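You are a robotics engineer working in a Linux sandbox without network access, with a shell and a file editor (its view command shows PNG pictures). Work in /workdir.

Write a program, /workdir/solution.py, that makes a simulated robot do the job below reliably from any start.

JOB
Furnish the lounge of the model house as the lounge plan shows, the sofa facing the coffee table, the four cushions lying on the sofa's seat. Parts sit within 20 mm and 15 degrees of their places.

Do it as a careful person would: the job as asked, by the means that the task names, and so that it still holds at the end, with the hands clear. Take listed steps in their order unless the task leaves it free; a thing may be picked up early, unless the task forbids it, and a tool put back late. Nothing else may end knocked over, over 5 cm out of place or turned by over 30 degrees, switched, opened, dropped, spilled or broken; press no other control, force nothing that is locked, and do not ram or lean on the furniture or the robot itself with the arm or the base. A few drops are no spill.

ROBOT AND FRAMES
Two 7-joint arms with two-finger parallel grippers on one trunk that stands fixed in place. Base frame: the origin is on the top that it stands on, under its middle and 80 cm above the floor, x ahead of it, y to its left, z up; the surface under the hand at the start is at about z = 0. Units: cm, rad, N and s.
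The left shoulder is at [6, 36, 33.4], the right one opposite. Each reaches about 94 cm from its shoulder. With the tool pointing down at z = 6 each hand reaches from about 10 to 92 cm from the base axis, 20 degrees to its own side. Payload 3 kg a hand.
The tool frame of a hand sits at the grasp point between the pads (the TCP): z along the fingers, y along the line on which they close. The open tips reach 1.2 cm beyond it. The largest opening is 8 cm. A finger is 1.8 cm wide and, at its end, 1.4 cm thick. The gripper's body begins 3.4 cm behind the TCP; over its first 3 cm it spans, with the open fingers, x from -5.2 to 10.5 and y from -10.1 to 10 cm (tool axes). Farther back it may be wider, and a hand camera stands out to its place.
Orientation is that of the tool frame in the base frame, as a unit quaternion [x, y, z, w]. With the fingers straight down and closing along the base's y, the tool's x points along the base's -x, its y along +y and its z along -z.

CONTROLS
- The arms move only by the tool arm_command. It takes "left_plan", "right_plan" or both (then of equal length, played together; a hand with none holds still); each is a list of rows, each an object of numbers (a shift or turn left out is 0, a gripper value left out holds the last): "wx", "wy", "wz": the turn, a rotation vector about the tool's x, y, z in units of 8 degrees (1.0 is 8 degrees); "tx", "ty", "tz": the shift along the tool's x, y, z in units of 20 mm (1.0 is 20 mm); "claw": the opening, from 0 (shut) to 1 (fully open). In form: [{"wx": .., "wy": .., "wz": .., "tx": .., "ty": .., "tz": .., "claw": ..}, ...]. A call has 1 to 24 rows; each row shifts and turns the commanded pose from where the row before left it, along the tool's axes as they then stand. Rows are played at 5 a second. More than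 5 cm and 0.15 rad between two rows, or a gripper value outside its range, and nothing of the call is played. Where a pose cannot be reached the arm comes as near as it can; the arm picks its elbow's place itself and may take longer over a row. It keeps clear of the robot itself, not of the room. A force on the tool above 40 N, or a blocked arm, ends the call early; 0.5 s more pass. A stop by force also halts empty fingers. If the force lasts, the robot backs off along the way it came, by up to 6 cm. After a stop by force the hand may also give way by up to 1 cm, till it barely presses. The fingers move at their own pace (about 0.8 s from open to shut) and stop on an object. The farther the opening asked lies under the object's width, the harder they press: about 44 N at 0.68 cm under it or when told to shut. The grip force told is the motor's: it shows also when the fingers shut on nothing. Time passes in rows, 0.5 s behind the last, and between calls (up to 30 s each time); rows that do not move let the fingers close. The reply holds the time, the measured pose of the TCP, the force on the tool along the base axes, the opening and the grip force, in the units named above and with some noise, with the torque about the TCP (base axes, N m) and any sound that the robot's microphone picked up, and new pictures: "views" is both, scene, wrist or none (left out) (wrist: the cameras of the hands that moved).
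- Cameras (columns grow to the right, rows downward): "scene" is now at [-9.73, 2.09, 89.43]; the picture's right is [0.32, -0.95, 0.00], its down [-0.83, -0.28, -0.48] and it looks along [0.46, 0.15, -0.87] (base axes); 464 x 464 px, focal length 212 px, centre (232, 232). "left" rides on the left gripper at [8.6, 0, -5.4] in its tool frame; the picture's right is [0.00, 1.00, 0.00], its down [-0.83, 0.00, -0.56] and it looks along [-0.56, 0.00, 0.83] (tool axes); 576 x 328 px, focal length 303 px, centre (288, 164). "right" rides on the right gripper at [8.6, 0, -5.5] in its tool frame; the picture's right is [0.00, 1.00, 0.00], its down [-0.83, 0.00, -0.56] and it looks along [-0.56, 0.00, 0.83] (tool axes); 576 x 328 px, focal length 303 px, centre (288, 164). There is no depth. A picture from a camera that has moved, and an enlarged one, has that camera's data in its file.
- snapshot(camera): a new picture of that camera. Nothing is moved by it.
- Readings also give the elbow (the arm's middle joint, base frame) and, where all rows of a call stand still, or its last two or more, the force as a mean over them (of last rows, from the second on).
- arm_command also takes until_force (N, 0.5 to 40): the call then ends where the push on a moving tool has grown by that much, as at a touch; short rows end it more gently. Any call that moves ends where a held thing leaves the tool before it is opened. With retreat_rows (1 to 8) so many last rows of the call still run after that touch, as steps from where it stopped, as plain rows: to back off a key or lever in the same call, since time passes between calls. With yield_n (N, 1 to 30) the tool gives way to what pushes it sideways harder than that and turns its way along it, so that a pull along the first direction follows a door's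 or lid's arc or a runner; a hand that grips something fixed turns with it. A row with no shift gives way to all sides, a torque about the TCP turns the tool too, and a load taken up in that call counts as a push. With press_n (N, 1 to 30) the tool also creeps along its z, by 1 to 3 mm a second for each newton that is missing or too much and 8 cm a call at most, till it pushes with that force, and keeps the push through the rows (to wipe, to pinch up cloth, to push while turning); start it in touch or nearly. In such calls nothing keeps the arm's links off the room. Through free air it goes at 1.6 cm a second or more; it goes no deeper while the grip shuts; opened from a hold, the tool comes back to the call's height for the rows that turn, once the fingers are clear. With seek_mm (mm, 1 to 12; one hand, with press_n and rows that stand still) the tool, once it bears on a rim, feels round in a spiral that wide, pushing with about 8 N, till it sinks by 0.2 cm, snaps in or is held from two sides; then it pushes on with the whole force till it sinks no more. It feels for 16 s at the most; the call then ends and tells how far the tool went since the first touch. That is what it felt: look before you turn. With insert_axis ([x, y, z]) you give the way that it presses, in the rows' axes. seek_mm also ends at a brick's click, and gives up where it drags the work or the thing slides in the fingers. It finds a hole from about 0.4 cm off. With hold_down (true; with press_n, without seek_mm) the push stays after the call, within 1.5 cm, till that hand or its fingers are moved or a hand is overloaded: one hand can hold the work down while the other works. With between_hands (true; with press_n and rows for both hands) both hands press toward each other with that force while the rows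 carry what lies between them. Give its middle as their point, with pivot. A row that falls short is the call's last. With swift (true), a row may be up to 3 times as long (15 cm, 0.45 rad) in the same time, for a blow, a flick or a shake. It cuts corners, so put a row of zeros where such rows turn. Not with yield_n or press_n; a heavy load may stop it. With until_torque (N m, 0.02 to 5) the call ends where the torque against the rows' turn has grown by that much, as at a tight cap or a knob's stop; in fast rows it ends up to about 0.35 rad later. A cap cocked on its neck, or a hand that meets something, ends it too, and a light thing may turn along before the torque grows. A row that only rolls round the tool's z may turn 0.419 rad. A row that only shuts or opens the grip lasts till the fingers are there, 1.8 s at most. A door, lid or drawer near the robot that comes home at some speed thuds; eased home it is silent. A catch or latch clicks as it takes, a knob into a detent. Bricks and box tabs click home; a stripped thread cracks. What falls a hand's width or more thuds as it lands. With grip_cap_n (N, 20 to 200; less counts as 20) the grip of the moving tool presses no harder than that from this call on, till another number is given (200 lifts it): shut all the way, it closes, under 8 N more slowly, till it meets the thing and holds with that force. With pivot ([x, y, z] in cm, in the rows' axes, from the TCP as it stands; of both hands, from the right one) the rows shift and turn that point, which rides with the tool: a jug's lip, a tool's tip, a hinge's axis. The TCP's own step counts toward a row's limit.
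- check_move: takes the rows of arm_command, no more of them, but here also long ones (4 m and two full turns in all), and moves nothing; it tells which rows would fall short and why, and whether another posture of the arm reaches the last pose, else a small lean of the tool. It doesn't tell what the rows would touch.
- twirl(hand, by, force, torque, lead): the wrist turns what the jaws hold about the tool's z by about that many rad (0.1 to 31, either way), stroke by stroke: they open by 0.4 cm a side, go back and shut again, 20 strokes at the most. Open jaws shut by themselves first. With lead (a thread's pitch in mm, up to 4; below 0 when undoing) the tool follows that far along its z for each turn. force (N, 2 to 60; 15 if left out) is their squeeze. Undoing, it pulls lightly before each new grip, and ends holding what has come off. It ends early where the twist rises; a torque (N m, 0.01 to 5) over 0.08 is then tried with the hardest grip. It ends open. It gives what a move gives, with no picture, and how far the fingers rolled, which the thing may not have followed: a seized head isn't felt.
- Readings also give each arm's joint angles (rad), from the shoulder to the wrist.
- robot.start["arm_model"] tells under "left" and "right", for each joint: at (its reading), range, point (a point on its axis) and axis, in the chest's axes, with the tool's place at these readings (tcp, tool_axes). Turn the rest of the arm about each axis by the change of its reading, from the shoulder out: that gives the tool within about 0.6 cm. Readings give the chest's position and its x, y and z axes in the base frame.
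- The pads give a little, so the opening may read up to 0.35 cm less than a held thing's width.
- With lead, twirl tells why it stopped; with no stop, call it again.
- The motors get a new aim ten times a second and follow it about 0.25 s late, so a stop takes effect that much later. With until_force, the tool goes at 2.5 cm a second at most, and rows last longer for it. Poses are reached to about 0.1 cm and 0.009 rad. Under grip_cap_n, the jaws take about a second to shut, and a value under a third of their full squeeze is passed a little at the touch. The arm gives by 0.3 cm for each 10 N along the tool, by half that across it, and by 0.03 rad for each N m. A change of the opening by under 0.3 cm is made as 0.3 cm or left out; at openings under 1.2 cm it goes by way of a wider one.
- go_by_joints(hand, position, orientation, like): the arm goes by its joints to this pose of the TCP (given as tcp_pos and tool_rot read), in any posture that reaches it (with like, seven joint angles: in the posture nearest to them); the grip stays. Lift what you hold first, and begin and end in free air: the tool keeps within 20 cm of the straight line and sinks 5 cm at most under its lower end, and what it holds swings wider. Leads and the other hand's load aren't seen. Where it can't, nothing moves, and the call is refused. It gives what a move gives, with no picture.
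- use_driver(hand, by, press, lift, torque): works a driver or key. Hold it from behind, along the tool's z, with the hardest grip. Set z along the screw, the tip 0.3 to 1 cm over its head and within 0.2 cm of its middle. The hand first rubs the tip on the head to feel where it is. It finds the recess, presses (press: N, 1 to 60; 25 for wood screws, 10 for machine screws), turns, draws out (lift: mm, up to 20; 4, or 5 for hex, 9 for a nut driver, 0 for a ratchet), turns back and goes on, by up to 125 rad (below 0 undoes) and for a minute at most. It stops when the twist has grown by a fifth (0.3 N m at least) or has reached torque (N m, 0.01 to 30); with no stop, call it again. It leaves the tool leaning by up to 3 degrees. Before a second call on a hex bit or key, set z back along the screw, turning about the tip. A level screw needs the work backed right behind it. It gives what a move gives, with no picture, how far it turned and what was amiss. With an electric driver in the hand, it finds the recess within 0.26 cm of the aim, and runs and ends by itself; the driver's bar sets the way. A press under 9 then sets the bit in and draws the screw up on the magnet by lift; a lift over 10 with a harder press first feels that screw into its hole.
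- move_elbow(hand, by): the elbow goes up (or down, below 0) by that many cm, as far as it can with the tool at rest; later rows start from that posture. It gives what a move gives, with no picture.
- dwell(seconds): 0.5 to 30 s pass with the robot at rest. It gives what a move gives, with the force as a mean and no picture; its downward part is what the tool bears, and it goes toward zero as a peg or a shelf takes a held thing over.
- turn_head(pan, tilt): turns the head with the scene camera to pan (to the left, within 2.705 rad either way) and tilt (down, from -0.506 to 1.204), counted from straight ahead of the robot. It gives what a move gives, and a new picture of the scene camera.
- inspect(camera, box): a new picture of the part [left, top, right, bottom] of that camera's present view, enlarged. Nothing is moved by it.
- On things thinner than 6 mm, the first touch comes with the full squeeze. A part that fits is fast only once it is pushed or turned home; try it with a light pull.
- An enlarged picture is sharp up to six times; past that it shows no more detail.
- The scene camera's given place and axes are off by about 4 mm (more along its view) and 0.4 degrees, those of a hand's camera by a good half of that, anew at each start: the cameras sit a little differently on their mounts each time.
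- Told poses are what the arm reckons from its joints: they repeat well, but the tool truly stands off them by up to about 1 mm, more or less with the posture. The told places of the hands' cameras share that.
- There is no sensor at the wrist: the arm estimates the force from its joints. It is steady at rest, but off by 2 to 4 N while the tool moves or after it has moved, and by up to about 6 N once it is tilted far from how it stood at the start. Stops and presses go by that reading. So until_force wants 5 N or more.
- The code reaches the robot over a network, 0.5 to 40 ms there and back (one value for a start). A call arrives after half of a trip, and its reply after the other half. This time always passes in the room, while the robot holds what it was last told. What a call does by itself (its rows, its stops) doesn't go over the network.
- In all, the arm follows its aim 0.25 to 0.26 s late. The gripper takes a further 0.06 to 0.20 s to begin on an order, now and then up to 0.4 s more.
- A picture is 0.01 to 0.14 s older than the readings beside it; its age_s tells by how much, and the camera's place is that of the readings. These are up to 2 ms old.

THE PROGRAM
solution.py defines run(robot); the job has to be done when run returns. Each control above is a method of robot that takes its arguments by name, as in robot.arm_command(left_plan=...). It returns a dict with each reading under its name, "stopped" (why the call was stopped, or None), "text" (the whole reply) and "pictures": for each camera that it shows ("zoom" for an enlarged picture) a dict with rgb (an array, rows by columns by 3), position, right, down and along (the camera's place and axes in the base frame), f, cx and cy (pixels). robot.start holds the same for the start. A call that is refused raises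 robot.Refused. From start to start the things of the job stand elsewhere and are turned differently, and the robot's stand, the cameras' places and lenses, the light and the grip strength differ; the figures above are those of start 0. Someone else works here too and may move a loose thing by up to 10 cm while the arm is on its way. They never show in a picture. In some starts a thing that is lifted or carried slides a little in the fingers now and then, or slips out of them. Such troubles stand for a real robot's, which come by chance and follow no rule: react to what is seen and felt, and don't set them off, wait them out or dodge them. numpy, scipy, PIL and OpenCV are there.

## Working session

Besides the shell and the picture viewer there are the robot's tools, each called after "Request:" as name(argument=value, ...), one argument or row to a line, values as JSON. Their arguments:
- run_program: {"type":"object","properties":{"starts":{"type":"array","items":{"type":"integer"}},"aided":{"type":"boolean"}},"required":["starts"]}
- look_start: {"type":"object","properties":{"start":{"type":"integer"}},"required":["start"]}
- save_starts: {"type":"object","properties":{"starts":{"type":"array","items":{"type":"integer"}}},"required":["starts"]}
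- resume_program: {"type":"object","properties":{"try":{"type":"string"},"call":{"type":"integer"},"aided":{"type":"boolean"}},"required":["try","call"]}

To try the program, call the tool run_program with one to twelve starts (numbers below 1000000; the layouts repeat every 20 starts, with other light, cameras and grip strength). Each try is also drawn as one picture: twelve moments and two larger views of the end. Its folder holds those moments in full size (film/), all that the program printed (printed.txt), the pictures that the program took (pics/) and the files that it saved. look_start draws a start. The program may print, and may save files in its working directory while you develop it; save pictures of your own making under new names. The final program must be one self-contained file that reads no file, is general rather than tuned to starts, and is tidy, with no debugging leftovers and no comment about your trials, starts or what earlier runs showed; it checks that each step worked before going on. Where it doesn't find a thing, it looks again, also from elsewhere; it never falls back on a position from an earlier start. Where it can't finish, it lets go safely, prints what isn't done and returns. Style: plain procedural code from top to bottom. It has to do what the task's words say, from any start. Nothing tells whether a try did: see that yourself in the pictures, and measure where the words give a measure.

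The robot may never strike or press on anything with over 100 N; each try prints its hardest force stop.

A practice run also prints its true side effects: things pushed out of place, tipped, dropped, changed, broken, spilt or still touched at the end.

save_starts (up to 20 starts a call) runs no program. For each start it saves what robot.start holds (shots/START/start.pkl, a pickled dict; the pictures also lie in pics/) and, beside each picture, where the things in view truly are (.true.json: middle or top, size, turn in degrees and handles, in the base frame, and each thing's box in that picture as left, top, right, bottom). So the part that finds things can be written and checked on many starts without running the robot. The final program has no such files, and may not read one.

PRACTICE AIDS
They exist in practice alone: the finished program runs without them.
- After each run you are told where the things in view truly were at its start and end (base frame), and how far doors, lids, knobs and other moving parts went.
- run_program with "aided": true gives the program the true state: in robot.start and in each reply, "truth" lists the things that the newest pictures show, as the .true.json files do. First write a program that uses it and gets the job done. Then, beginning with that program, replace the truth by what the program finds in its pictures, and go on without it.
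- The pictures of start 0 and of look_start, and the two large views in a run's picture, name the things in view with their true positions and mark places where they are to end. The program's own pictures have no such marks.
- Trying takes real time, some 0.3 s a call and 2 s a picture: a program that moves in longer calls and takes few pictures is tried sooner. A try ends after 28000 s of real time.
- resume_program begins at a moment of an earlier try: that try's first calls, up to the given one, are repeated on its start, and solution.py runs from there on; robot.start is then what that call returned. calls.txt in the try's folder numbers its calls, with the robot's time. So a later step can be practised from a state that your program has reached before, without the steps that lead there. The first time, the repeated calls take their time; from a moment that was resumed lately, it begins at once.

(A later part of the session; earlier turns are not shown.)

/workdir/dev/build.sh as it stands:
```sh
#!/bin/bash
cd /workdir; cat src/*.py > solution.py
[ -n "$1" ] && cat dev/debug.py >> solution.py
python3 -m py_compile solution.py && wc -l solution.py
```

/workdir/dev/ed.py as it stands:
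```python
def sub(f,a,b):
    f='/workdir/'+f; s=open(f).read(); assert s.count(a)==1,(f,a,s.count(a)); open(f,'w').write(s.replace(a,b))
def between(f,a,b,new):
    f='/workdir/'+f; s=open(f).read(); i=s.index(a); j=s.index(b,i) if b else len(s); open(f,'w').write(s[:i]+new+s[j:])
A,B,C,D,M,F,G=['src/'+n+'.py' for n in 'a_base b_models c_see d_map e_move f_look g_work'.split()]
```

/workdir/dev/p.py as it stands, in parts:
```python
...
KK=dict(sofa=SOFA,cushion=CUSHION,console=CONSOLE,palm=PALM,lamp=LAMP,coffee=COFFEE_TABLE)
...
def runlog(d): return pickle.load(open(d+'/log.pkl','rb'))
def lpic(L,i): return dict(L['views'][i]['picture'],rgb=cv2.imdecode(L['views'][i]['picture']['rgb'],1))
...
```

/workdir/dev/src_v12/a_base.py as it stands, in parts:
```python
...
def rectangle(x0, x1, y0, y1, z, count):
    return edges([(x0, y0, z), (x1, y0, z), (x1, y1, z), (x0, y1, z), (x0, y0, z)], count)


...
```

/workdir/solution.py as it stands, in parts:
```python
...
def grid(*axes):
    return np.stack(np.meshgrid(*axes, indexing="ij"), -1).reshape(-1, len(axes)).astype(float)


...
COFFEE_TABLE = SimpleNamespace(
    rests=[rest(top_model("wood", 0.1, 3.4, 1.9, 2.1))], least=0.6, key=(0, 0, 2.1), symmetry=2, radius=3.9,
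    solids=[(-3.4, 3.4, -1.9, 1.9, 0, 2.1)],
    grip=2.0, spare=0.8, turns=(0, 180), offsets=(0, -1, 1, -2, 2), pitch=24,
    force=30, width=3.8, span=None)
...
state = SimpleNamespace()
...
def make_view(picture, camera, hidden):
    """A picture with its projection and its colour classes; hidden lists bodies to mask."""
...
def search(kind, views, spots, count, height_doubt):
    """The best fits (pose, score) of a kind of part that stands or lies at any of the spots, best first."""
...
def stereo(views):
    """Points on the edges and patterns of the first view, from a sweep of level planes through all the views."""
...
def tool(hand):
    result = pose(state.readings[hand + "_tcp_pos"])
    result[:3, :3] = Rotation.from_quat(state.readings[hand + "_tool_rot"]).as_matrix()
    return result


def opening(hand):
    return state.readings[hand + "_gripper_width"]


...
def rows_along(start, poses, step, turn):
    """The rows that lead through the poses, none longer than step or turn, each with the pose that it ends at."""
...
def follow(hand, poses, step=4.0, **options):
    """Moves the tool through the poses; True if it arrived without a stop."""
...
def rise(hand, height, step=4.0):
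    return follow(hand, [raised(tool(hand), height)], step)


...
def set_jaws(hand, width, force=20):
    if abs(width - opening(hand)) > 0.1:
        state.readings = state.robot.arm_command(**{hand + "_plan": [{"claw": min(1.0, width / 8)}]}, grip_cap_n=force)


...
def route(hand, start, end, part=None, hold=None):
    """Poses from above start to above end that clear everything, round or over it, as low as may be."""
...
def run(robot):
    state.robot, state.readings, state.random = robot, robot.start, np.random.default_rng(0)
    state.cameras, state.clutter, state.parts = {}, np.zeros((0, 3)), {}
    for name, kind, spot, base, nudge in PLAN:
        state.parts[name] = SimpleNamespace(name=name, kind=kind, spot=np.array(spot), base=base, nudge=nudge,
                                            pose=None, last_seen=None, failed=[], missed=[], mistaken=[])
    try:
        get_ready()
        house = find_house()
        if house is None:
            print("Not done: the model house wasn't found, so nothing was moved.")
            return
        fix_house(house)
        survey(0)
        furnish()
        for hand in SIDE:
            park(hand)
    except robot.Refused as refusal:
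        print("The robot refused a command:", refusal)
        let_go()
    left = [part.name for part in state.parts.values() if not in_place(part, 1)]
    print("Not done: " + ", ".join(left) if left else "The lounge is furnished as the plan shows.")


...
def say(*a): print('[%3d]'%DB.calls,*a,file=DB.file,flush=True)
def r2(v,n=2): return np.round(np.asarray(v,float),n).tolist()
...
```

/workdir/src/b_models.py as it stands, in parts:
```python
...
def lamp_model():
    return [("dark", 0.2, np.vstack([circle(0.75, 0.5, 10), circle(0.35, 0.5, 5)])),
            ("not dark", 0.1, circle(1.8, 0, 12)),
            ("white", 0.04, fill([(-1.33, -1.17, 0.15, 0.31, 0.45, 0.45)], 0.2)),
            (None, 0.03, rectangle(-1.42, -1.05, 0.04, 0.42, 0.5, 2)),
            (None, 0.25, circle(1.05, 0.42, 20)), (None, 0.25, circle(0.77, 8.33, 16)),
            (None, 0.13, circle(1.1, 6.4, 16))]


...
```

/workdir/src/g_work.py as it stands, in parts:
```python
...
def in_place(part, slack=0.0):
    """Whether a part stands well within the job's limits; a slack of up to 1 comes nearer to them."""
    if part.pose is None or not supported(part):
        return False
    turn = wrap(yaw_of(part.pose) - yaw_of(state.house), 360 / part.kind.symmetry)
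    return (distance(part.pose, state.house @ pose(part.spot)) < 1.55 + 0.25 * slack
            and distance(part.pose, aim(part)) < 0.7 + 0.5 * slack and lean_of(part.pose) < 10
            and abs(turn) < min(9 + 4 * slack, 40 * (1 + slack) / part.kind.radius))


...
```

```bash
cd /workdir && python3 - <<'E'
exec(open('dev/ed.py').read())
sub(B,"(-1.33, -1.17, 0.15, 0.31, 0.45, 0.45)","(-1.33, -1.17, 0.17, 0.33, 0.45, 0.45)")
sub(B,"rectangle(-1.42, -1.05, 0.04, 0.42, 0.5, 2)","rectangle(-1.42, -1.05, 0.06, 0.44, 0.5, 2)")
sub(G,"abs(turn) < min(9 + 4 * slack,","abs(turn) < min(7.5 + 4.5 * slack,")
E
dev/build.sh debug; for r in 182:400:530 184:360:470; do IFS=: read n a b <<<$r; echo == $n; awk -F'[][]' -v a=$a -v b=$b '$2+0>=a && $2+0<=b' runs/044_start$n/log.txt | grep -a "palm" | cut -c1-170; done; awk -F'[][]' '$2+0>=76 && $2+0<=150' runs/044_start185/log.txt | grep -a "lamp\|SHORT" | cut -c1-420
```

```text
1298 solution.py
== 182
[411] MOVED palm False t=752 clock 705
[421]    search potted palm 
[421]    search PERCHED potted palm 
[431]    search potted palm 0.74 err 0.10,-0.04,-0.07 yaw -6 lean 75/77; 0.56
[441]    search potted palm 0.86 err 0.13,-0.07,-0.07 yaw -8 lean 75/77; 0.59
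[442]  plan palm direct/via [148.8, 163.6, 18.6] left ASKEW pick [38.8, -1.6, 2.6] yaw 180 lean 12 drop [37.1, -18.3, 1.4] yaw -90 lean 12
[446]   glance palm #97 0.79 err 0.00,-0.05,-0.07 yaw -8 lean 75/77 
[463]   glance palm #98 0.69 err 0.12,-0.33,-0.07 yaw -2 lean 75/77 
[463] MOVED palm False t=832 clock 782
[478]    search potted palm 0.83 err 0.13,0.15,-0.07 yaw -9 lean 75/77; 0.55
[479]  plan palm direct/via [5.9, 9.3, 13.9] left pick [36.9, -18.2, 1.5] yaw 10 lean 27 drop [37.5, -18.6, 1.6] yaw -135 lean 48
[482]   glance palm #103 0.64 err 0.32,0.13,-0.07 yaw -9 lean 75/77 
[500]   glance palm #104 0.77 err 0.08,0.17,-0.05 yaw -9 lean 0/0 
[500] MOVED palm False t=901 clock 853
[511]    search potted palm 0.78 err 0.16,0.15,-0.05 yaw -2 lean 0/0; 0.37
[512]  plan palm direct/via [0.3, 3.3, 23.3] left pick [38.3, -18.1, 1.4] yaw -54 lean 0 drop [47.4, 9.4, 6.2] yaw -105 lean 0
[515]   glance palm #109 0.69 err 0.12,0.18,-0.05 yaw -2 lean 0/0 
== 184
[368] MOVED palm False t=665 clock 625
[378]    search potted palm 0.85 err -0.08,-0.09,0.03 yaw 174 lean 75/79; 0.57
[379]  plan palm direct/via [269.7, 134.6, 18.4] left ASKEW pick [41.9, 5.9, 2.6] yaw -105 lean 12 drop [16.6, 1.0, 1.4] yaw -15 lean 12
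[382]   glance palm #82 0.78 err 0.10,-0.08,0.03 yaw 174 lean 75/79 
[399]   glance palm #83 0.81 err 0.03,0.04,0.03 yaw 170 lean 75/79 
[399] MOVED palm False t=728 clock 682
[409]    search potted palm 0.86 err 0.04,-0.04,0.03 yaw 176 lean 75/79; 0.54
[410]  plan palm direct/via [7.0, 11.4, 15.7] left pick [16.5, 0.8, 1.5] yaw -106 lean 51 drop [17.5, 1.4, 1.6] yaw 135 lean 24
[413]   glance palm #88 0.88 err 0.11,-0.05,0.03 yaw 176 lean 75/79 
[430]   glance palm #89 0.73 err 0.07,-0.06,-0.05 yaw 144 lean 0/0 
[430] MOVED palm False t=790 clock 739
[445]    search potted palm 0.82 err -0.06,-0.04,-0.05 yaw 2 lean 0/0; 0.40
[450]  plan palm direct/via [0.7, 3.7, 23.7] right pick [16.8, 1.7, 1.4] yaw 67 lean 0 drop [47.2, 9.8, 6.3] yaw 75 lean 0
[454]   glance palm #94 0.76 err 0.00,0.11,-0.05 yaw 2 lean 0/0 
[ 78]    search floor lamp 0.73 err -0.04,-0.13,-0.05 yaw 4 lean 1/0; 0.38
[ 82]  plan lamp direct/via [5.9, 5.3] left pick [32.5, -34.3, 7.2] yaw 177 lean 1 drop [41.8, 10.9, 8.4] yaw 180 lean 0
[ 85]    FELL SHORT left [33.3, -32.4, 14.0] of [32.5, -34.3, 13.0] elbows [25.2, 12.9, 46.3] [-3.41, -34.99, 64.69] q [0.691, 0.967, 0.731, 1.318, -0.651, 1.114, -1.581] []
[ 85] MOVED lamp False t=264 clock 157
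[100]    search floor lamp 0.73 err -0.05,-0.13,-0.05 yaw 4 lean 1/0; 0.38
[104]  plan lamp direct/via [6.2, 5.3] left pick [32.5, -34.3, 7.2] yaw -153 lean 1 drop [41.8, 10.9, 8.4] yaw -150 lean 0
[109]   glance lamp #32 0.71 err -0.05,0.07,-0.05 yaw 4 lean 1/0 
[126]   glance lamp #33 0.85 err -0.06,0.07,-0.05 yaw 3 lean 0/0 
[126] MOVED lamp False t=321 clock 228
[137]    search floor lamp 0.81 err -0.13,-0.21,-0.05 yaw 1 lean 1/0; 0.32
[141]  plan lamp direct/via [1.1, 4.1] right pick [41.8, 10.6, 8.4] yaw 178 lean 1 drop [54.1, 9.1, 8.4] yaw 90 lean 0
[146]   glance lamp #38 0.79 err 0.17,0.03,-0.05 yaw 1 lean 1/0 
```

```bash
cd /workdir && python3 - <<'E'
exec(open('dev/ed.py').read())
sub(G,"pose=None, last_seen=None, failed=[], missed=[], mistaken=[])","pose=None, last_seen=None, span=None, failed=[], missed=[], mistaken=[])")
E
dev/build.sh; awk 'length>120{print FILENAME": "FNR}' solution.py; python3 -m pyflakes solution.py 2>&1 | head; python3 - <<'E'
import ast,re,collections
s=open('/workdir/solution.py').read(); t=ast.parse(s)
names=[n.name for n in t.body if isinstance(n,ast.FunctionDef)]+[x.id for n in t.body if isinstance(n,ast.Assign) for g in n.targets for x in ast.walk(g) if isinstance(x,ast.Name)]
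c=collections.Counter(n.id for n in ast.walk(t) if isinstance(n,ast.Name) and isinstance(n.ctx,ast.Load))
print('unused',[n for n in names if not c[n]])
print([l for l in s.split('\n') if re.search(r'\b(open\(|pickle|truth|trial|debug|start \d)',l)])
E
python3 - <<'E'
exec(open('dev/p.py').read())
L=runlog('runs/044_start186'); V=[]
for i in (48,49,50,51):
    p=lpic(L,i); p['rgb']=np.full_like(p['rgb'],180); V.append(make_view(p,SimpleNamespace(shift=np.zeros(3),gains=np.ones(3)),[]))
print(stereo(V).shape, [len(search(k,V,grid(np.arange(19,23,.3),np.arange(1,5,.3),[0]),1,0)) for k in KK.values()])
E
rm -rf dev/src_v13; cp -r src dev/src_v13
```

```text
1225 solution.py
python3.13: No module named pyflakes
unused ['run']
[]
(0, 3) [4, 8, 0, 0, 0, 0]
```

Request:
run_program(
  starts=[208,209,210,211,200,201],
)

```text
start 208: the program ran to its end; ended at 736 s after 447 calls; force stops 0; side effects: none; picture: runs/045_start208/film.png
truly, at the start (base frame, cm): miniature grey sofa middle [30.0, 28.0, 3.2], turned 0.0 degrees; miniature console table middle [35.2, -16.0, 1.9], turned -86.0 degrees; miniature floor lamp middle [46.5, -30.8, 4.3], turned 83.0 degrees; miniature coffee table middle [35.9, -21.7, 1.1], turned -98.0 degrees; miniature box tree middle [59.7, 16.3, 12.8], turned -90.0 degrees; miniature armchair middle [48.0, -24.5, 1.8], turned -10.0 degrees; floor veneer strip middle [51.4, -30.3, 0.1], turned 0.0 degrees; keep box lid middle [65.5, -35.0, 5.9], turned to -0.0 degrees (shut 0.0, open 105.0); floor veneer strip middle [52.0, -35.7, 0.1], turned 2.0 degrees; soft dusting brush middle [37.5, -39.6, 0.5], turned -1.0 degrees; resin armchair print middle [48.5, -46.1, 2.2], turned 0.0 degrees; miniature log middle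 [58.7, 17.0, 4.4], turned -90.0 degrees; miniature log middle [58.9, 17.8, 4.7], turned -90.0 degrees; miniature log middle [59.0, 18.5, 4.4], turned -90.0 degrees; model house middle [45.0, 26.0, 20.6], turned -90.0 degrees; miniature armchair middle [47.5, -16.5, 1.8], turned 5.0 degrees
truly, at the end (base frame, cm): miniature grey sofa middle [44.0, 15.8, 3.2], turned -90.0 degrees; miniature cushion middle [38.1, 17.0, 3.7], turned -89.0 degrees; miniature cushion middle [45.8, 17.1, 3.7], turned -180.0 degrees; miniature cushion middle [41.8, 17.0, 3.7], turned -179.0 degrees; miniature cushion middle [49.6, 17.4, 3.7], turned 91.0 degrees; miniature console table middle [43.8, 9.5, 3.1], turned -89.0 degrees; miniature potted palm middle [47.3, 9.8, 6.0], turned -88.0 degrees; miniature floor lamp middle [54.1, 9.2, 5.4], turned -91.0 degrees; miniature coffee table middle [43.9, 24.1, 2.3], turned -90.0 degrees
truly, parts that move: keep box lid turns from 0 (shut) to 105 (open) degrees: -0 at the start, -0 to -0 on the way, -0 at the end; engraver hood turns from 0 (shut) to 135 (open) degrees: -0 at the start, -0 to -0 on the way, -0 at the end; right work clamp turns from 0 (shut) to 90 (open) degrees: 90 at the start, 90 to 90 on the way, 90 at the end; curing box door turns from 0 (shut) to 115 (open) degrees: 0 at the start, 0 to 0 on the way, 0 at the end; miniature lamp switch slides from 0 (shut) to 4 (open) mm: 0 at the start, 0 to 0 on the way, 0 at the end
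The lounge is furnished as the plan shows.

start 209: the program ran to its end; ended at 990 s after 625 calls; force stops 0; side effects: none; picture: runs/045_start209/film.png
truly, at the start (base frame, cm): miniature grey sofa middle [25.0, 53.0, 3.2], turned 0.0 degrees; miniature console table middle [30.8, 10.3, 1.9], turned -94.0 degrees; miniature floor lamp middle [20.6, 12.0, 4.2], turned 78.0 degrees; miniature coffee table middle [33.4, 2.3, 1.1], turned 84.0 degrees; miniature box tree middle [54.7, 41.3, 12.8], turned -90.0 degrees; miniature armchair middle [43.0, 0.5, 1.8], turned -10.0 degrees; model house middle [40.0, 51.0, 20.6], turned -90.0 degrees; miniature armchair middle [42.5, 8.5, 1.8], turned 5.0 degrees; keep box lid middle [60.6, -10.0, 5.9], turned to -0.0 degrees (shut 0.0, open 105.0); miniature rug middle [57.4, 6.2, 0.1], its own corners [[50.4, 11.7, 0.1], [50.3, 1.8, 0.1], [64.2, 1.0, 0.1], [64.3, 10.8, 0.1]], 100% lying open; floor veneer strip middle [47.0, -7.5, 0.1], turned 0.0 degrees; miniature log middle [53.9, 42.8, 4.7], turned -90.0 degrees; miniature log middle [54.0, 43.5, 4.4], turned -90.0 degrees; miniature log middle [53.7, 42.0, 4.4], turned -90.0 degrees; floor veneer strip middle [47.0, -10.7, 0.1], turned 2.0 degrees; wooden keep box middle [61.0, -10.0, 2.8], turned -90.0 degrees
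truly, at the end (base frame, cm): miniature grey sofa middle [38.8, 40.7, 3.2], turned -89.0 degrees; miniature cushion middle [32.7, 42.0, 3.7], turned -179.0 degrees; miniature cushion middle [40.7, 42.0, 3.7], turned -179.0 degrees; miniature cushion middle [36.8, 42.0, 3.7], turned -179.0 degrees; miniature cushion middle [44.5, 42.0, 3.7], turned 1.0 degrees; miniature console table middle [39.1, 34.4, 3.1], turned -89.0 degrees; miniature potted palm middle [42.5, 34.7, 6.0], turned -90.0 degrees; miniature floor lamp middle [49.2, 34.2, 5.4], turned -89.0 degrees; miniature coffee table middle [38.9, 49.1, 2.3], turned 91.0 degrees
truly, parts that move: keep box lid turns from 0 (shut) to 105 (open) degrees: -0 at the start, -0 to -0 on the way, -0 at the end; curing box door turns from 0 (shut) to 115 (open) degrees: 0 at the start, 0 to 0 on the way, 0 at the end; miniature lamp switch slides from 0 (shut) to 4 (open) mm: 0 at the start, 0 to 0 on the way, 0 at the end
The lounge is furnished as the plan shows.

start 210: the program ran to its end; ended at 750 s after 459 calls; force stops 0; side effects: none; picture: runs/045_start210/film.png
truly, at the start (base frame, cm): miniature grey sofa middle [30.0, 48.0, 3.2], turned 0.0 degrees; miniature cushion middle [19.4, -0.5, 0.4], turned -55.0 degrees; miniature console table middle [36.4, 6.0, 1.9], turned -98.0 degrees; miniature floor lamp middle [33.6, -3.5, 4.2], turned -12.0 degrees; miniature coffee table middle [39.1, -2.2, 1.1], turned 8.0 degrees; miniature box tree middle [59.7, 36.3, 12.8], turned -90.0 degrees; keep box lid middle [65.6, -15.0, 5.9], turned to -0.0 degrees (shut 0.0, open 105.0); model house middle [45.0, 46.0, 20.6], turned -90.0 degrees; miniature log middle [58.9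, 37.8, 4.7], turned -90.0 degrees; miniature log middle [58.7, 37.0, 4.4], turned -90.0 degrees; miniature log middle [59.0, 38.5, 4.4], turned -90.0 degrees; wooden keep box middle [66.0, -15.0, 2.8], turned -90.0 degrees; miniature log middle [58.7, 38.4, 3.5], turned -90.0 degrees; miniature log middle [58.9, 39.0, 3.4], turned -90.0 degrees; miniature log middle [59.0, 36.5, 3.4], turned -90.0 degrees; miniature rug middle [62.4, 1.2, 0.1], its own corners [[55.4, 6.7, 0.1], [55.3, -3.2, 0.1], [69.2, -4.0, 0.1], [69.3, 5.8, 0.1]], 100% lying open
truly, at the end (base frame, cm): miniature grey sofa middle [44.1, 35.9, 3.2], turned -90.0 degrees; miniature cushion middle [38.1, 37.4, 3.7], turned -90.0 degrees; miniature cushion middle [42.1, 37.3, 3.7], turned 90.0 degrees; miniature cushion middle [46.0, 37.2, 3.7], turned 0.0 degrees; miniature cushion middle [49.9, 37.1, 3.7], turned -1.0 degrees; miniature console table middle [43.9, 29.3, 3.1], turned -90.0 degrees; miniature potted palm middle [47.4, 29.3, 6.0], turned -91.0 degrees; miniature floor lamp middle [54.4, 29.4, 5.4], turned -91.0 degrees; miniature coffee table middle [44.1, 44.1, 2.3], turned 90.0 degrees
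truly, parts that move: keep box lid turns from 0 (shut) to 105 (open) degrees: -0 at the start, -0 to -0 on the way, -0 at the end; curing box door turns from 0 (shut) to 115 (open) degrees: 0 at the start, 0 to 0 on the way, 0 at the end; miniature lamp switch slides from 0 (shut) to 4 (open) mm: 0 at the start, 0 to 0 on the way, -0 at the end
The lounge is furnished as the plan shows.

start 211: the program ran to its end; ended at 997 s after 625 calls; force stops 0; side effects: none; picture: runs/045_start211/film.png
truly, at the start (base frame, cm): miniature grey sofa middle [25.0, 58.0, 3.2], turned 0.0 degrees; miniature console table middle [29.5, 15.3, 1.9], turned -105.0 degrees; miniature floor lamp middle [34.5, -5.3, 4.2], turned -74.0 degrees; miniature coffee table middle [35.0, 5.5, 1.1], turned -80.0 degrees; miniature box tree middle [54.7, 46.3, 12.8], turned -90.0 degrees; model house middle [40.0, 56.0, 20.6], turned -90.0 degrees; miniature log middle [53.9, 47.8, 4.7], turned -90.0 degrees; miniature log middle [54.0, 48.5, 4.4], turned -90.0 degrees; miniature log middle [53.7, 47.0, 4.4], turned -90.0 degrees; keep box lid middle [60.6, -5.0, 5.9], turned to -0.0 degrees (shut 0.0, open 105.0); miniature log middle [53.7, 48.4, 3.5], turned -90.0 degrees; miniature log middle [53.9, 49.0, 3.4], turned -90.0 degrees; miniature log middle [54.0, 46.5, 3.4], turned -90.0 degrees; wooden keep box middle [61.0, -5.0, 2.8], turned -90.0 degrees; miniature rug middle [57.4, 11.2, 0.1], its own corners [[50.4, 16.6, 0.1], [50.3, 6.8, 0.1], [64.2, 6.0, 0.1], [64.3, 15.8, 0.1]], 100% lying open; miniature dining chair middle [40.9, 70.9, 3.5], turned -91.0 degrees
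truly, at the end (base frame, cm): miniature grey sofa middle [39.1, 45.7, 3.2], turned -90.0 degrees; miniature cushion middle [44.5, 47.0, 3.7], turned 0.0 degrees; miniature cushion middle [41.0, 47.3, 3.7], turned -179.0 degrees; miniature cushion middle [36.9, 47.2, 3.7], turned 90.0 degrees; miniature cushion middle [33.1, 47.0, 3.7], turned 90.0 degrees; miniature console table middle [39.1, 39.4, 3.1], turned -90.0 degrees; miniature potted palm middle [42.5, 39.5, 6.0], turned -92.0 degrees; miniature floor lamp middle [49.2, 39.2, 5.4], turned -89.0 degrees; miniature coffee table middle [39.1, 54.2, 2.3], turned -90.0 degrees
truly, parts that move: keep box lid turns from 0 (shut) to 105 (open) degrees: -0 at the start, -0 to -0 on the way, -0 at the end; curing box door turns from 0 (shut) to 115 (open) degrees: 0 at the start, 0 to 0 on the way, 0 at the end; miniature lamp switch slides from 0 (shut) to 4 (open) mm: 0 at the start, 0 to 0 on the way, 0 at the end
The lounge is furnished as the plan shows.

start 200: the program ran to its end; ended at 1294 s after 842 calls; force stops 0; side effects: none; picture: runs/045_start200/film.png
truly, at the start (base frame, cm): miniature grey sofa middle [30.0, 48.0, 3.2], turned 0.0 degrees; miniature cushion middle [50.0, -13.0, 0.5], turned 49.0 degrees; miniature console table middle [37.3, 5.3, 1.9], turned -90.0 degrees; miniature coffee table middle [39.2, -7.4, 1.1], turned 11.0 degrees; miniature box tree middle [59.7, 36.3, 12.8], turned -90.0 degrees; model house middle [45.0, 46.0, 20.6], turned -90.0 degrees; miniature log middle [58.9, 37.8, 4.7], turned -90.0 degrees; miniature log middle [58.7, 37.0, 4.4], turned -90.0 degrees; miniature log middle [59.0, 38.5, 4.4], turned -90.0 degrees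; miniature log middle [59.0, 36.5, 3.4], turned -90.0 degrees; miniature log middle [58.9, 39.0, 3.4], turned -90.0 degrees; keep box lid middle [65.6, -15.0, 5.9], turned to -0.0 degrees (shut 0.0, open 105.0); miniature armchair middle [48.0, -4.5, 1.8], turned -10.0 degrees; floor veneer strip middle [52.3, -11.7, 0.1], turned 4.0 degrees; floor veneer strip middle [52.0, -15.7, 0.1], turned 2.0 degrees; resin armchair print middle [48.5, -26.1, 2.2], turned 0.0 degrees
truly, at the end (base frame, cm): miniature grey sofa middle [43.7, 35.9, 3.2], turned -89.0 degrees; miniature cushion middle [38.1, 37.3, 3.7], turned 1.0 degrees; miniature cushion middle [42.1, 37.1, 3.7], turned 90.0 degrees; miniature cushion middle [46.0, 37.2, 3.7], turned 0.0 degrees; miniature cushion middle [49.4, 37.2, 3.7], turned 90.0 degrees; miniature console table middle [43.7, 29.3, 3.1], turned -89.0 degrees; miniature potted palm middle [47.1, 29.4, 6.0], turned -89.0 degrees; miniature floor lamp middle [54.1, 29.3, 5.4], turned -87.0 degrees; miniature coffee table middle [43.9, 44.2, 2.3], turned 91.0 degrees
truly, parts that move: keep box lid turns from 0 (shut) to 105 (open) degrees: -0 at the start, -0 to -0 on the way, -0 at the end; curing box door turns from 0 (shut) to 115 (open) degrees: 0 at the start, 0 to 0 on the way, 0 at the end; miniature lamp switch slides from 0 (shut) to 4 (open) mm: 0 at the start, 0 to 0 on the way, -0 at the end
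The lounge is furnished as the plan shows.

start 201: the program ran to its end; ended at 729 s after 444 calls; force stops 0; side effects: none; picture: runs/045_start201/film.png
truly, at the start (base frame, cm): miniature grey sofa middle [30.0, 28.0, 3.2], turned 0.0 degrees; miniature cushion middle [42.5, -31.7, 0.4], turned -59.0 degrees; miniature console table middle [35.3, -15.0, 1.9], turned -88.0 degrees; miniature potted palm middle [47.0, -30.6, 1.1], turned 5.0 degrees; miniature floor lamp middle [41.4, -27.3, 4.2], turned -176.0 degrees; miniature coffee table middle [38.8, -21.9, 1.1], turned -77.0 degrees; miniature box tree middle [59.7, 16.3, 12.8], turned -90.0 degrees; model house middle [45.0, 26.0, 20.6], turned -90.0 degrees; miniature log middle [58.7, 17.0, 4.4], turned -90.0 degrees; miniature log middle [58.9, 17.8, 4.7], turned -90.0 degrees; miniature log middle [59.0, 18.5, 4.4], turned -90.0 degrees; miniature log middle [59.0, 16.5, 3.4], turned -90.0 degrees; miniature log middle [58.7, 18.4, 3.5], turned -90.0 degrees; miniature log middle [58.9, 19.0, 3.4], turned -90.0 degrees; soft dusting brush middle [37.5, -39.6, 0.5], turned -1.0 degrees; resin armchair print middle [48.5, -46.1, 2.2], turned 0.0 degrees
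truly, at the end (base frame, cm): miniature grey sofa middle [43.9, 15.9, 3.2], turned -90.0 degrees; miniature cushion middle [37.8, 17.3, 3.7], turned 90.0 degrees; miniature cushion middle [41.8, 17.1, 3.7], turned 0.0 degrees; miniature cushion middle [45.9, 17.2, 3.7], turned 90.0 degrees; miniature cushion middle [49.6, 17.3, 3.7], turned 180.0 degrees; miniature console table middle [43.6, 9.5, 3.1], turned -89.0 degrees; miniature potted palm middle [47.3, 9.7, 6.0], turned -97.0 degrees; miniature floor lamp middle [54.2, 9.2, 5.4], turned -92.0 degrees; miniature coffee table middle [43.9, 24.0, 2.3], turned -89.0 degrees
truly, parts that move: keep box lid turns from 0 (shut) to 105 (open) degrees: -0 at the start, -0 to -0 on the way, -0 at the end; engraver hood turns from 0 (shut) to 135 (open) degrees: -0 at the start, -0 to -0 on the way, -0 at the end; right work clamp turns from 0 (shut) to 90 (open) degrees: 90 at the start, 90 to 90 on the way, 90 at the end; curing box door turns from 0 (shut) to 115 (open) degrees: 0 at the start, 0 to 0 on the way, 0 at the end; miniature lamp switch slides from 0 (shut) to 4 (open) mm: 0 at the start, 0 to 0 on the way, 0 at the end
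The lounge is furnished as the plan shows.
```

```bash
cd /workdir; ls runs/045_start200 runs/045_start200/film; ls runs/045_start200/pics | wc -l; ls runs/045_start200/pics | tail -5; awk '{print $4}' runs/045_start200/calls.txt | sort | uniq -c
```

```text
runs/045_start200:
calls.txt
film
film.png
pics
printed.txt
solution.py

runs/045_start200/film:
00_0s.png
01_60s.png
02_114s.png
03_149s.png
04_210s.png
05_301s.png
06_422s.png
07_588s.png
08_818s.png
09_958s.png
10_1123s.png
11_1294s.png
418
886_zoom.png
888_zoom.json
888_zoom.png
890_zoom.json
890_zoom.png
    492 arm_command
    133 check_move
     11 go_by_joints
    142 inspect
     64 snapshot
```

View /workdir/runs/045_start200/film.png

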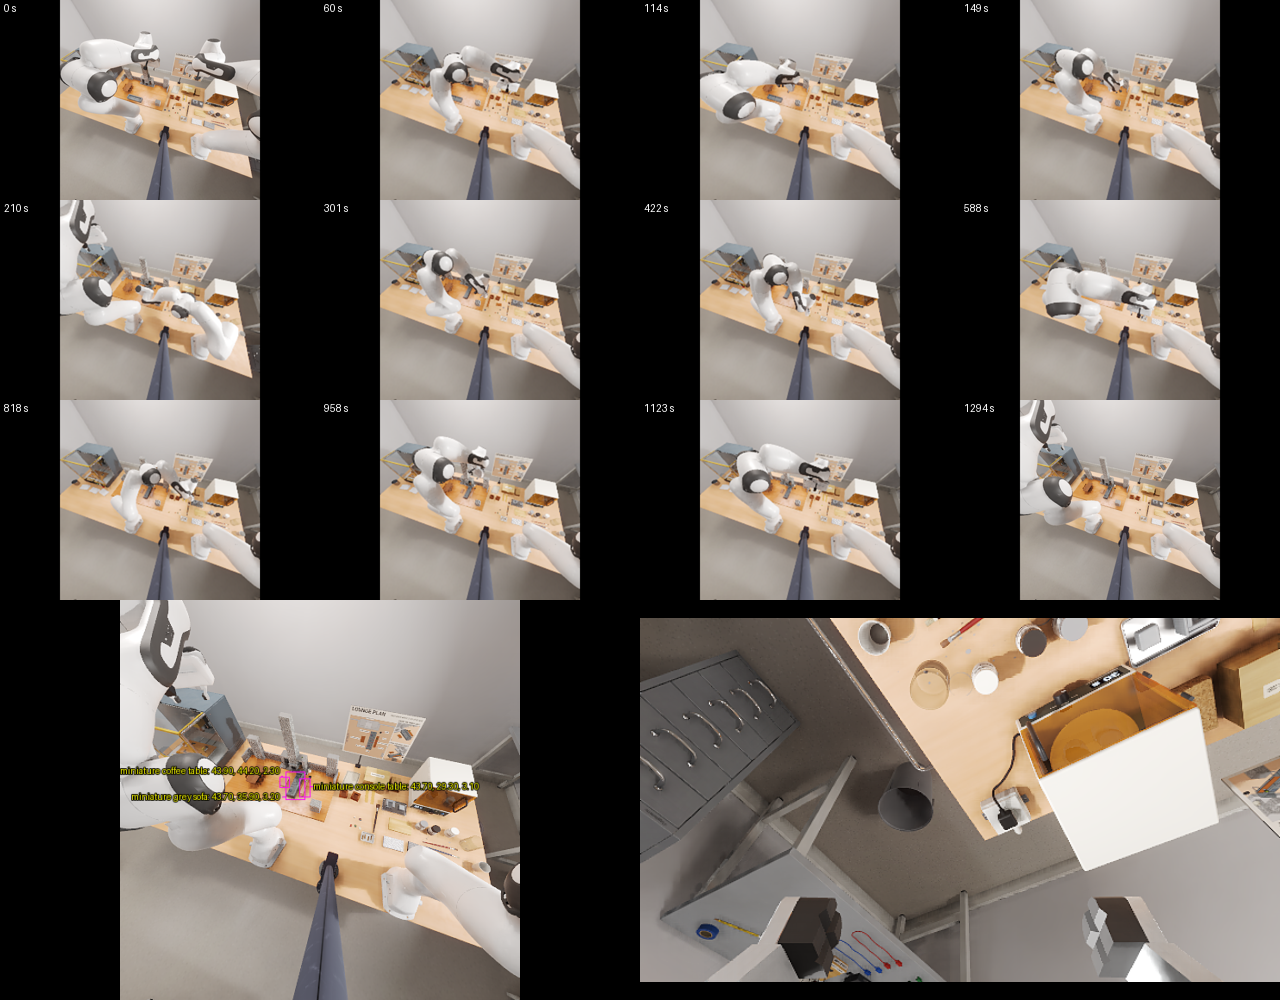

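```bash
cd /workdir && cat > dev/ends.py <<'E'
# dev/ends.py RUNDIR... : the first picture of each run's last lounge check
import sys,glob,cv2,numpy as np
ims=[]
for r in sys.argv[1:]:
    f=sorted(glob.glob(r+'/pics/*.png'),key=lambda s:int(s.split('/')[-1].split('_')[0]))[-4]
    im=cv2.resize(cv2.imread(f),(576,328)); cv2.putText(im,r[5:],(4,16),0,.55,(255,0,0),2); ims.append(im)
while len(ims)%3: ims.append(ims[0]*0)
cv2.imwrite('v/a.png',np.vstack([np.hstack(ims[i:i+3]) for i in range(0,len(ims),3)]))
E
cat > dev/seq.py <<'E'
# dev/seq.py RUNDIR from to : one picture per scan and every glance
import sys,glob,cv2,numpy as np
F=sorted(glob.glob(sys.argv[1]+'/pics/*.png'),key=lambda s:int(s.split('/')[-1].split('_')[0])); N=[int(f.split('/')[-1].split('_')[0]) for f in F]
ims=[]
for i,f in enumerate(F):
    if int(sys.argv[2])<=N[i]<=int(sys.argv[3]) and N[i]-N[i-1]>2:
        im=cv2.resize(cv2.imread(f),(288,164),interpolation=cv2.INTER_AREA); cv2.putText(im,str(N[i]),(4,16),0,.55,(255,0,0),2); ims.append(im)
while len(ims)%6: ims.append(ims[0]*0)
cv2.imwrite('v/b.png',np.vstack([np.hstack(ims[i:i+6]) for i in range(0,len(ims),6)])); print(len(ims))
E
python3 dev/ends.py runs/045_*; python3 dev/seq.py runs/045_start200 330 900
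```

```text
54
```

View /workdir/v/a.png

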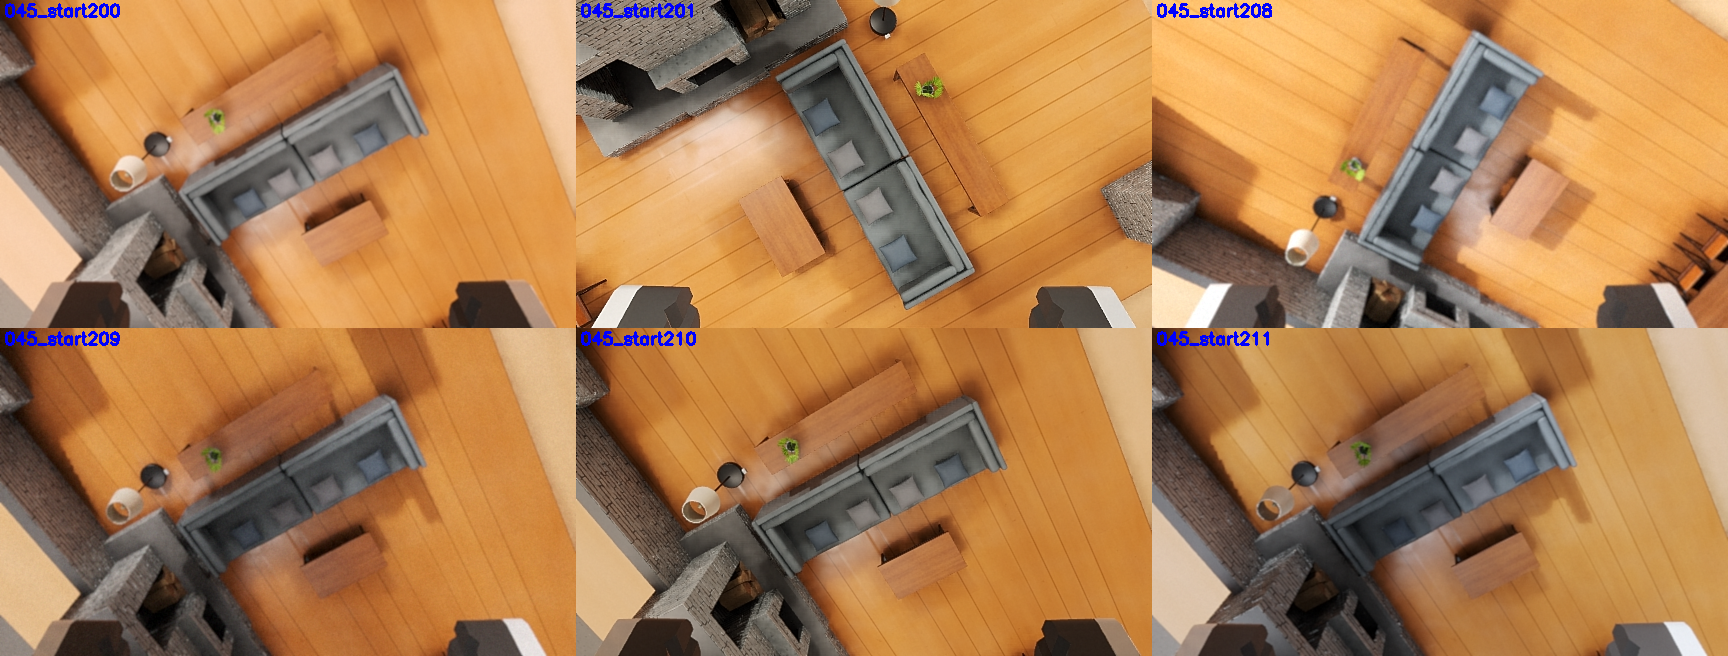

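View /workdir/v/b.png

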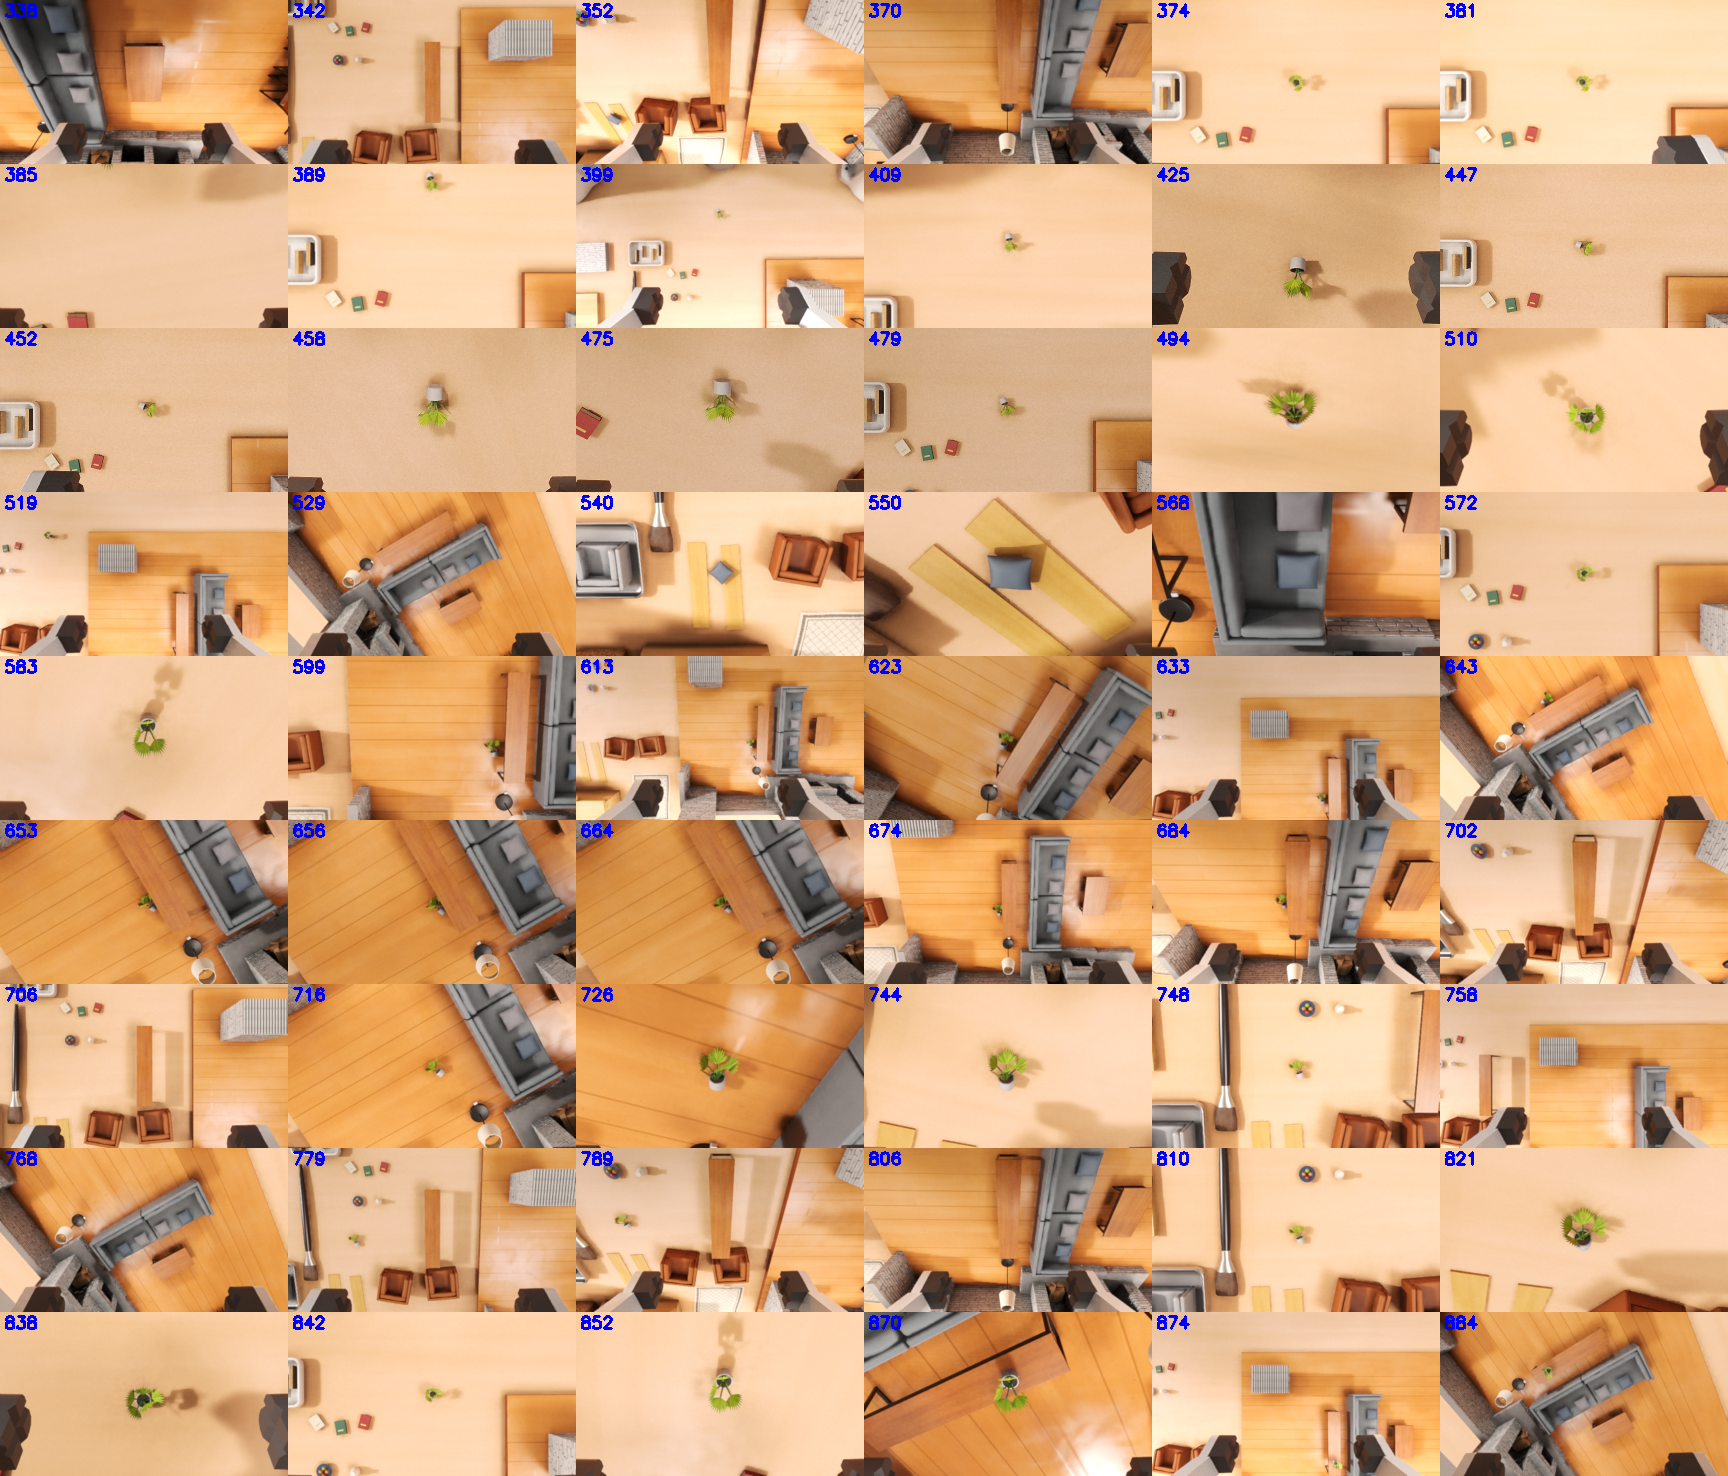

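```bash
cd /workdir; cat dev/inject.py; ls dev/seed*; cat dev/seed.py; cat dev/replan.py | head -30; grep -a -n "plan coffee\|plan console\|plan palm\|plan sofa\|plan lamp\|pick ok" runs/044_start187/log.txt | cut -c1-150
```

```text
# ======== practice only: drop parts on the way
_carry=carry; DROP={'lamp','sofa','back grey cushion','front blue cushion','console','palm','coffee table'}
def carry(part,hand,hold,target):
    if part.name not in DROP: return _carry(part,hand,hold,target)
    DROP.remove(part.name); rng=np.random.default_rng(int(abs(tool(hand)[0,3]*100)))
    path=route(hand,tool(hand),target@hold,part,hold); rise(hand,1.2,.5)
    k=max(2,int(len(path)*rng.uniform(.1,.95))); follow(hand,path[:k-1],2.0)
    rows=[r for r,_ in rows_along(tool(hand),path[k-1:k+2],1.0,2.3)][:4]
    for r in rows: r['claw']=min(1,(part.kind.width+.8)/8)
    state.readings=state.robot.arm_command(**{hand+'_plan':rows}); set_jaws(hand,0)
    say('  INJECTED DROP',part.name,'at',r2(tool(hand)[:3,3],1),'w',opening(hand))
    return False
dev/seed.py
dev/seed2.py

# ======== practice only: what the program knew at 033_start123 call 331
_furnish=furnish
def furnish():
    P=state.parts; blue=[p.pose for p in P.values() if p.kind is CUSHION and p.pose is not None and p.pose[2,3]<.5][0]
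    note(P['back blue cushion'],blue); note(P['back grey cushion'],pose((46.1,46.6,3.3))); note(P['front grey cushion'],pose((41.8,47,3.3)))
    P['front blue cushion'].pose=None; P['front blue cushion'].last_seen=np.array([39,44.6,5.])
    _furnish()
hook('make_room',lambda o,p: say('ROOM DONE',p.name),lambda p: say('MAKE ROOM',p.name))
# rebuild a planning state from a run's log: at(run, view)
exec(open('dev/p.py').read())
def at(r,i,names=None):
    L=runlog(r); state.readings={}
    for h in SIDE:
        P=parking(h); state.readings[h+'_tcp_pos']=P[:3,3]; state.readings[h+'_tool_rot']=Rotation.from_matrix(P[:3,:3]).as_quat()
    state.parts = {name: SimpleNamespace(name=name, kind=kind, spot=np.array(spot), base=base, nudge=nudge, pose=None,last_seen=None, failed=[], missed=[], mistaken=[]) for name, kind, spot, base, nudge in PLAN}
    fix_house(L['house']); e=[e for e in L['events'] if e[0]=='scan' and e[1] and e[1][0]<=i][-1]; state.clutter=e[4].astype(float); T=[]
    for k in range(i,-1,-1):
        for t in L['views'][k]['truth']:
            if t['name'] in KN and 'size' in t:
                same=[o for o in T if o['name']==t['name']]
                if len(same)<(4 if 'cushion' in t['name'] else 1) and all(np.linalg.norm(np.subtract(o['centre'],t['centre']))>1 for o in same): T.append(t)
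    pairs=sorted(((np.linalg.norm(t['centre'][:2]-place(state.house,[p.spot])[0,:2]),j,p.name) for j,t in enumerate(T) for p in state.parts.values() if KN[t['name']] is p.kind))
    used=set()
    for d,j,n in pairs:
        p=state.parts[n]; t=T[j]
        if j not in used and p.pose is None: used.add(j); note(p,tpose(t))
    return L
reachable=lambda *a: True; make_way=lambda h: None
_pm=plan_moves; PM=[]
def plan_moves(*a,**k): o=_pm(*a,**k); PM.append(round(float(min([m.cost for m in o]+[999])),1)); return o
def tell(p,limit=90):
    m=choose_move(p,limit); o=m and (m.hand,m.grasp,m.release); print(p.name,np.round(p.pose[:3,3],1),PM[-3:],o and (o[0],o[1][:3,3].round(1),round(float(yaw_of(o[1]))),round(180-float(lean_of(o[1]))),o[2][:3,3].round(1),round(float(yaw_of(o[2]))),round(180-float(lean_of(o[2])))))
    return o
31:[ 77]  plan lamp direct/via [1.7, 4.7] left pick [24.5, -0.6, 7.2] yaw -120 lean 0 drop [54.2, 29.2, 8.4] yaw 90 lean 0
34:[ 86]   pick ok w 2.12
42:[113]  plan sofa direct/via [8.8, 11.1] right pick [30.0, 44.2, 3.1] yaw 90 lean 24 drop [40.0, 35.8, 3.1] yaw 0 lean 24
45:[123]   pick ok w 5.8
59:[169]   pick ok w 1.93
69:[201]   pick ok w 1.93
79:[233]   pick ok w 1.93
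86:[255]  plan coffee table direct/via [16.9, 20.1] NONE
89:[266]  plan console direct/via [4.3, 7.8] left pick [37.5, 5.7, 3.6] yaw -0 lean 0 drop [45.6, 29.6, 4.8] yaw 0 lean 0
92:[275]   pick ok w 2.35
100:[297]  plan palm direct/via [0.7, 3.6, 23.6] left pick [40.9, -6.7, 1.3] yaw -141 lean 0 drop [47.4, 29.6, 6.2] yaw 50 lean 0
103:[306]   pick ok w 1.65
123:[360]  plan lamp direct/via [2.9, 4.8] left pick [54.5, 29.1, 8.4] yaw 70 lean 12 drop [54.2, 29.2, 8.4] yaw 90 lean 12
126:[368]   pick ok w 2.12
138:[402]   pick ok w 1.93
148:[436]   pick ok w 1.93
155:[458]  plan coffee table direct/via [0.4, 3.4] left pick [33.8, 0.4, 2.0] yaw -11 lean 0 drop [44.0, 44.2, 3.2] yaw 0 lean 0
158:[467]   pick ok w 3.75
```

```bash
cd /workdir && cat > dev/inject2.py <<'E'

# ======== practice only: drop parts on the way, the coffee table over the sofa
_carry=carry; DROP={'lamp','sofa','coffee table'}
def carry(part,hand,hold,target):
    if part.name not in DROP: return _carry(part,hand,hold,target)
    rng=np.random.default_rng(int(abs(tool(hand)[0,3]*100)))
    path=route(hand,tool(hand),target@hold,part,hold)
    k=max(2,int(len(path)*rng.uniform(.1,.9)))
    if part.kind is COFFEE_TABLE:
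        if target[1,3]<state.house[1,3]-5: return _carry(part,hand,hold,target)
        k=int(np.argmin(abs(path[:,1,3]-state.house[1,3]-rng.uniform(-17,-10))))
    DROP.remove(part.name); rise(hand,1.2,.5); follow(hand,path[:k],2.0)
    rows=[r for r,_ in rows_along(tool(hand),path[k:k+2],2.0,4.2)][:3]
    for r in rows: r['claw']=min(1,(part.kind.width+.8)/8)
    state.readings=state.robot.arm_command(**{hand+'_plan':rows}); set_jaws(hand,0)
    say('  INJECTED DROP',part.name,'at',r2(tool(hand)[:3,3],1),'w',opening(hand))
    return False
E
dev/build.sh debug; cat dev/inject2.py >> solution.py
```

```text
1298 solution.py
```

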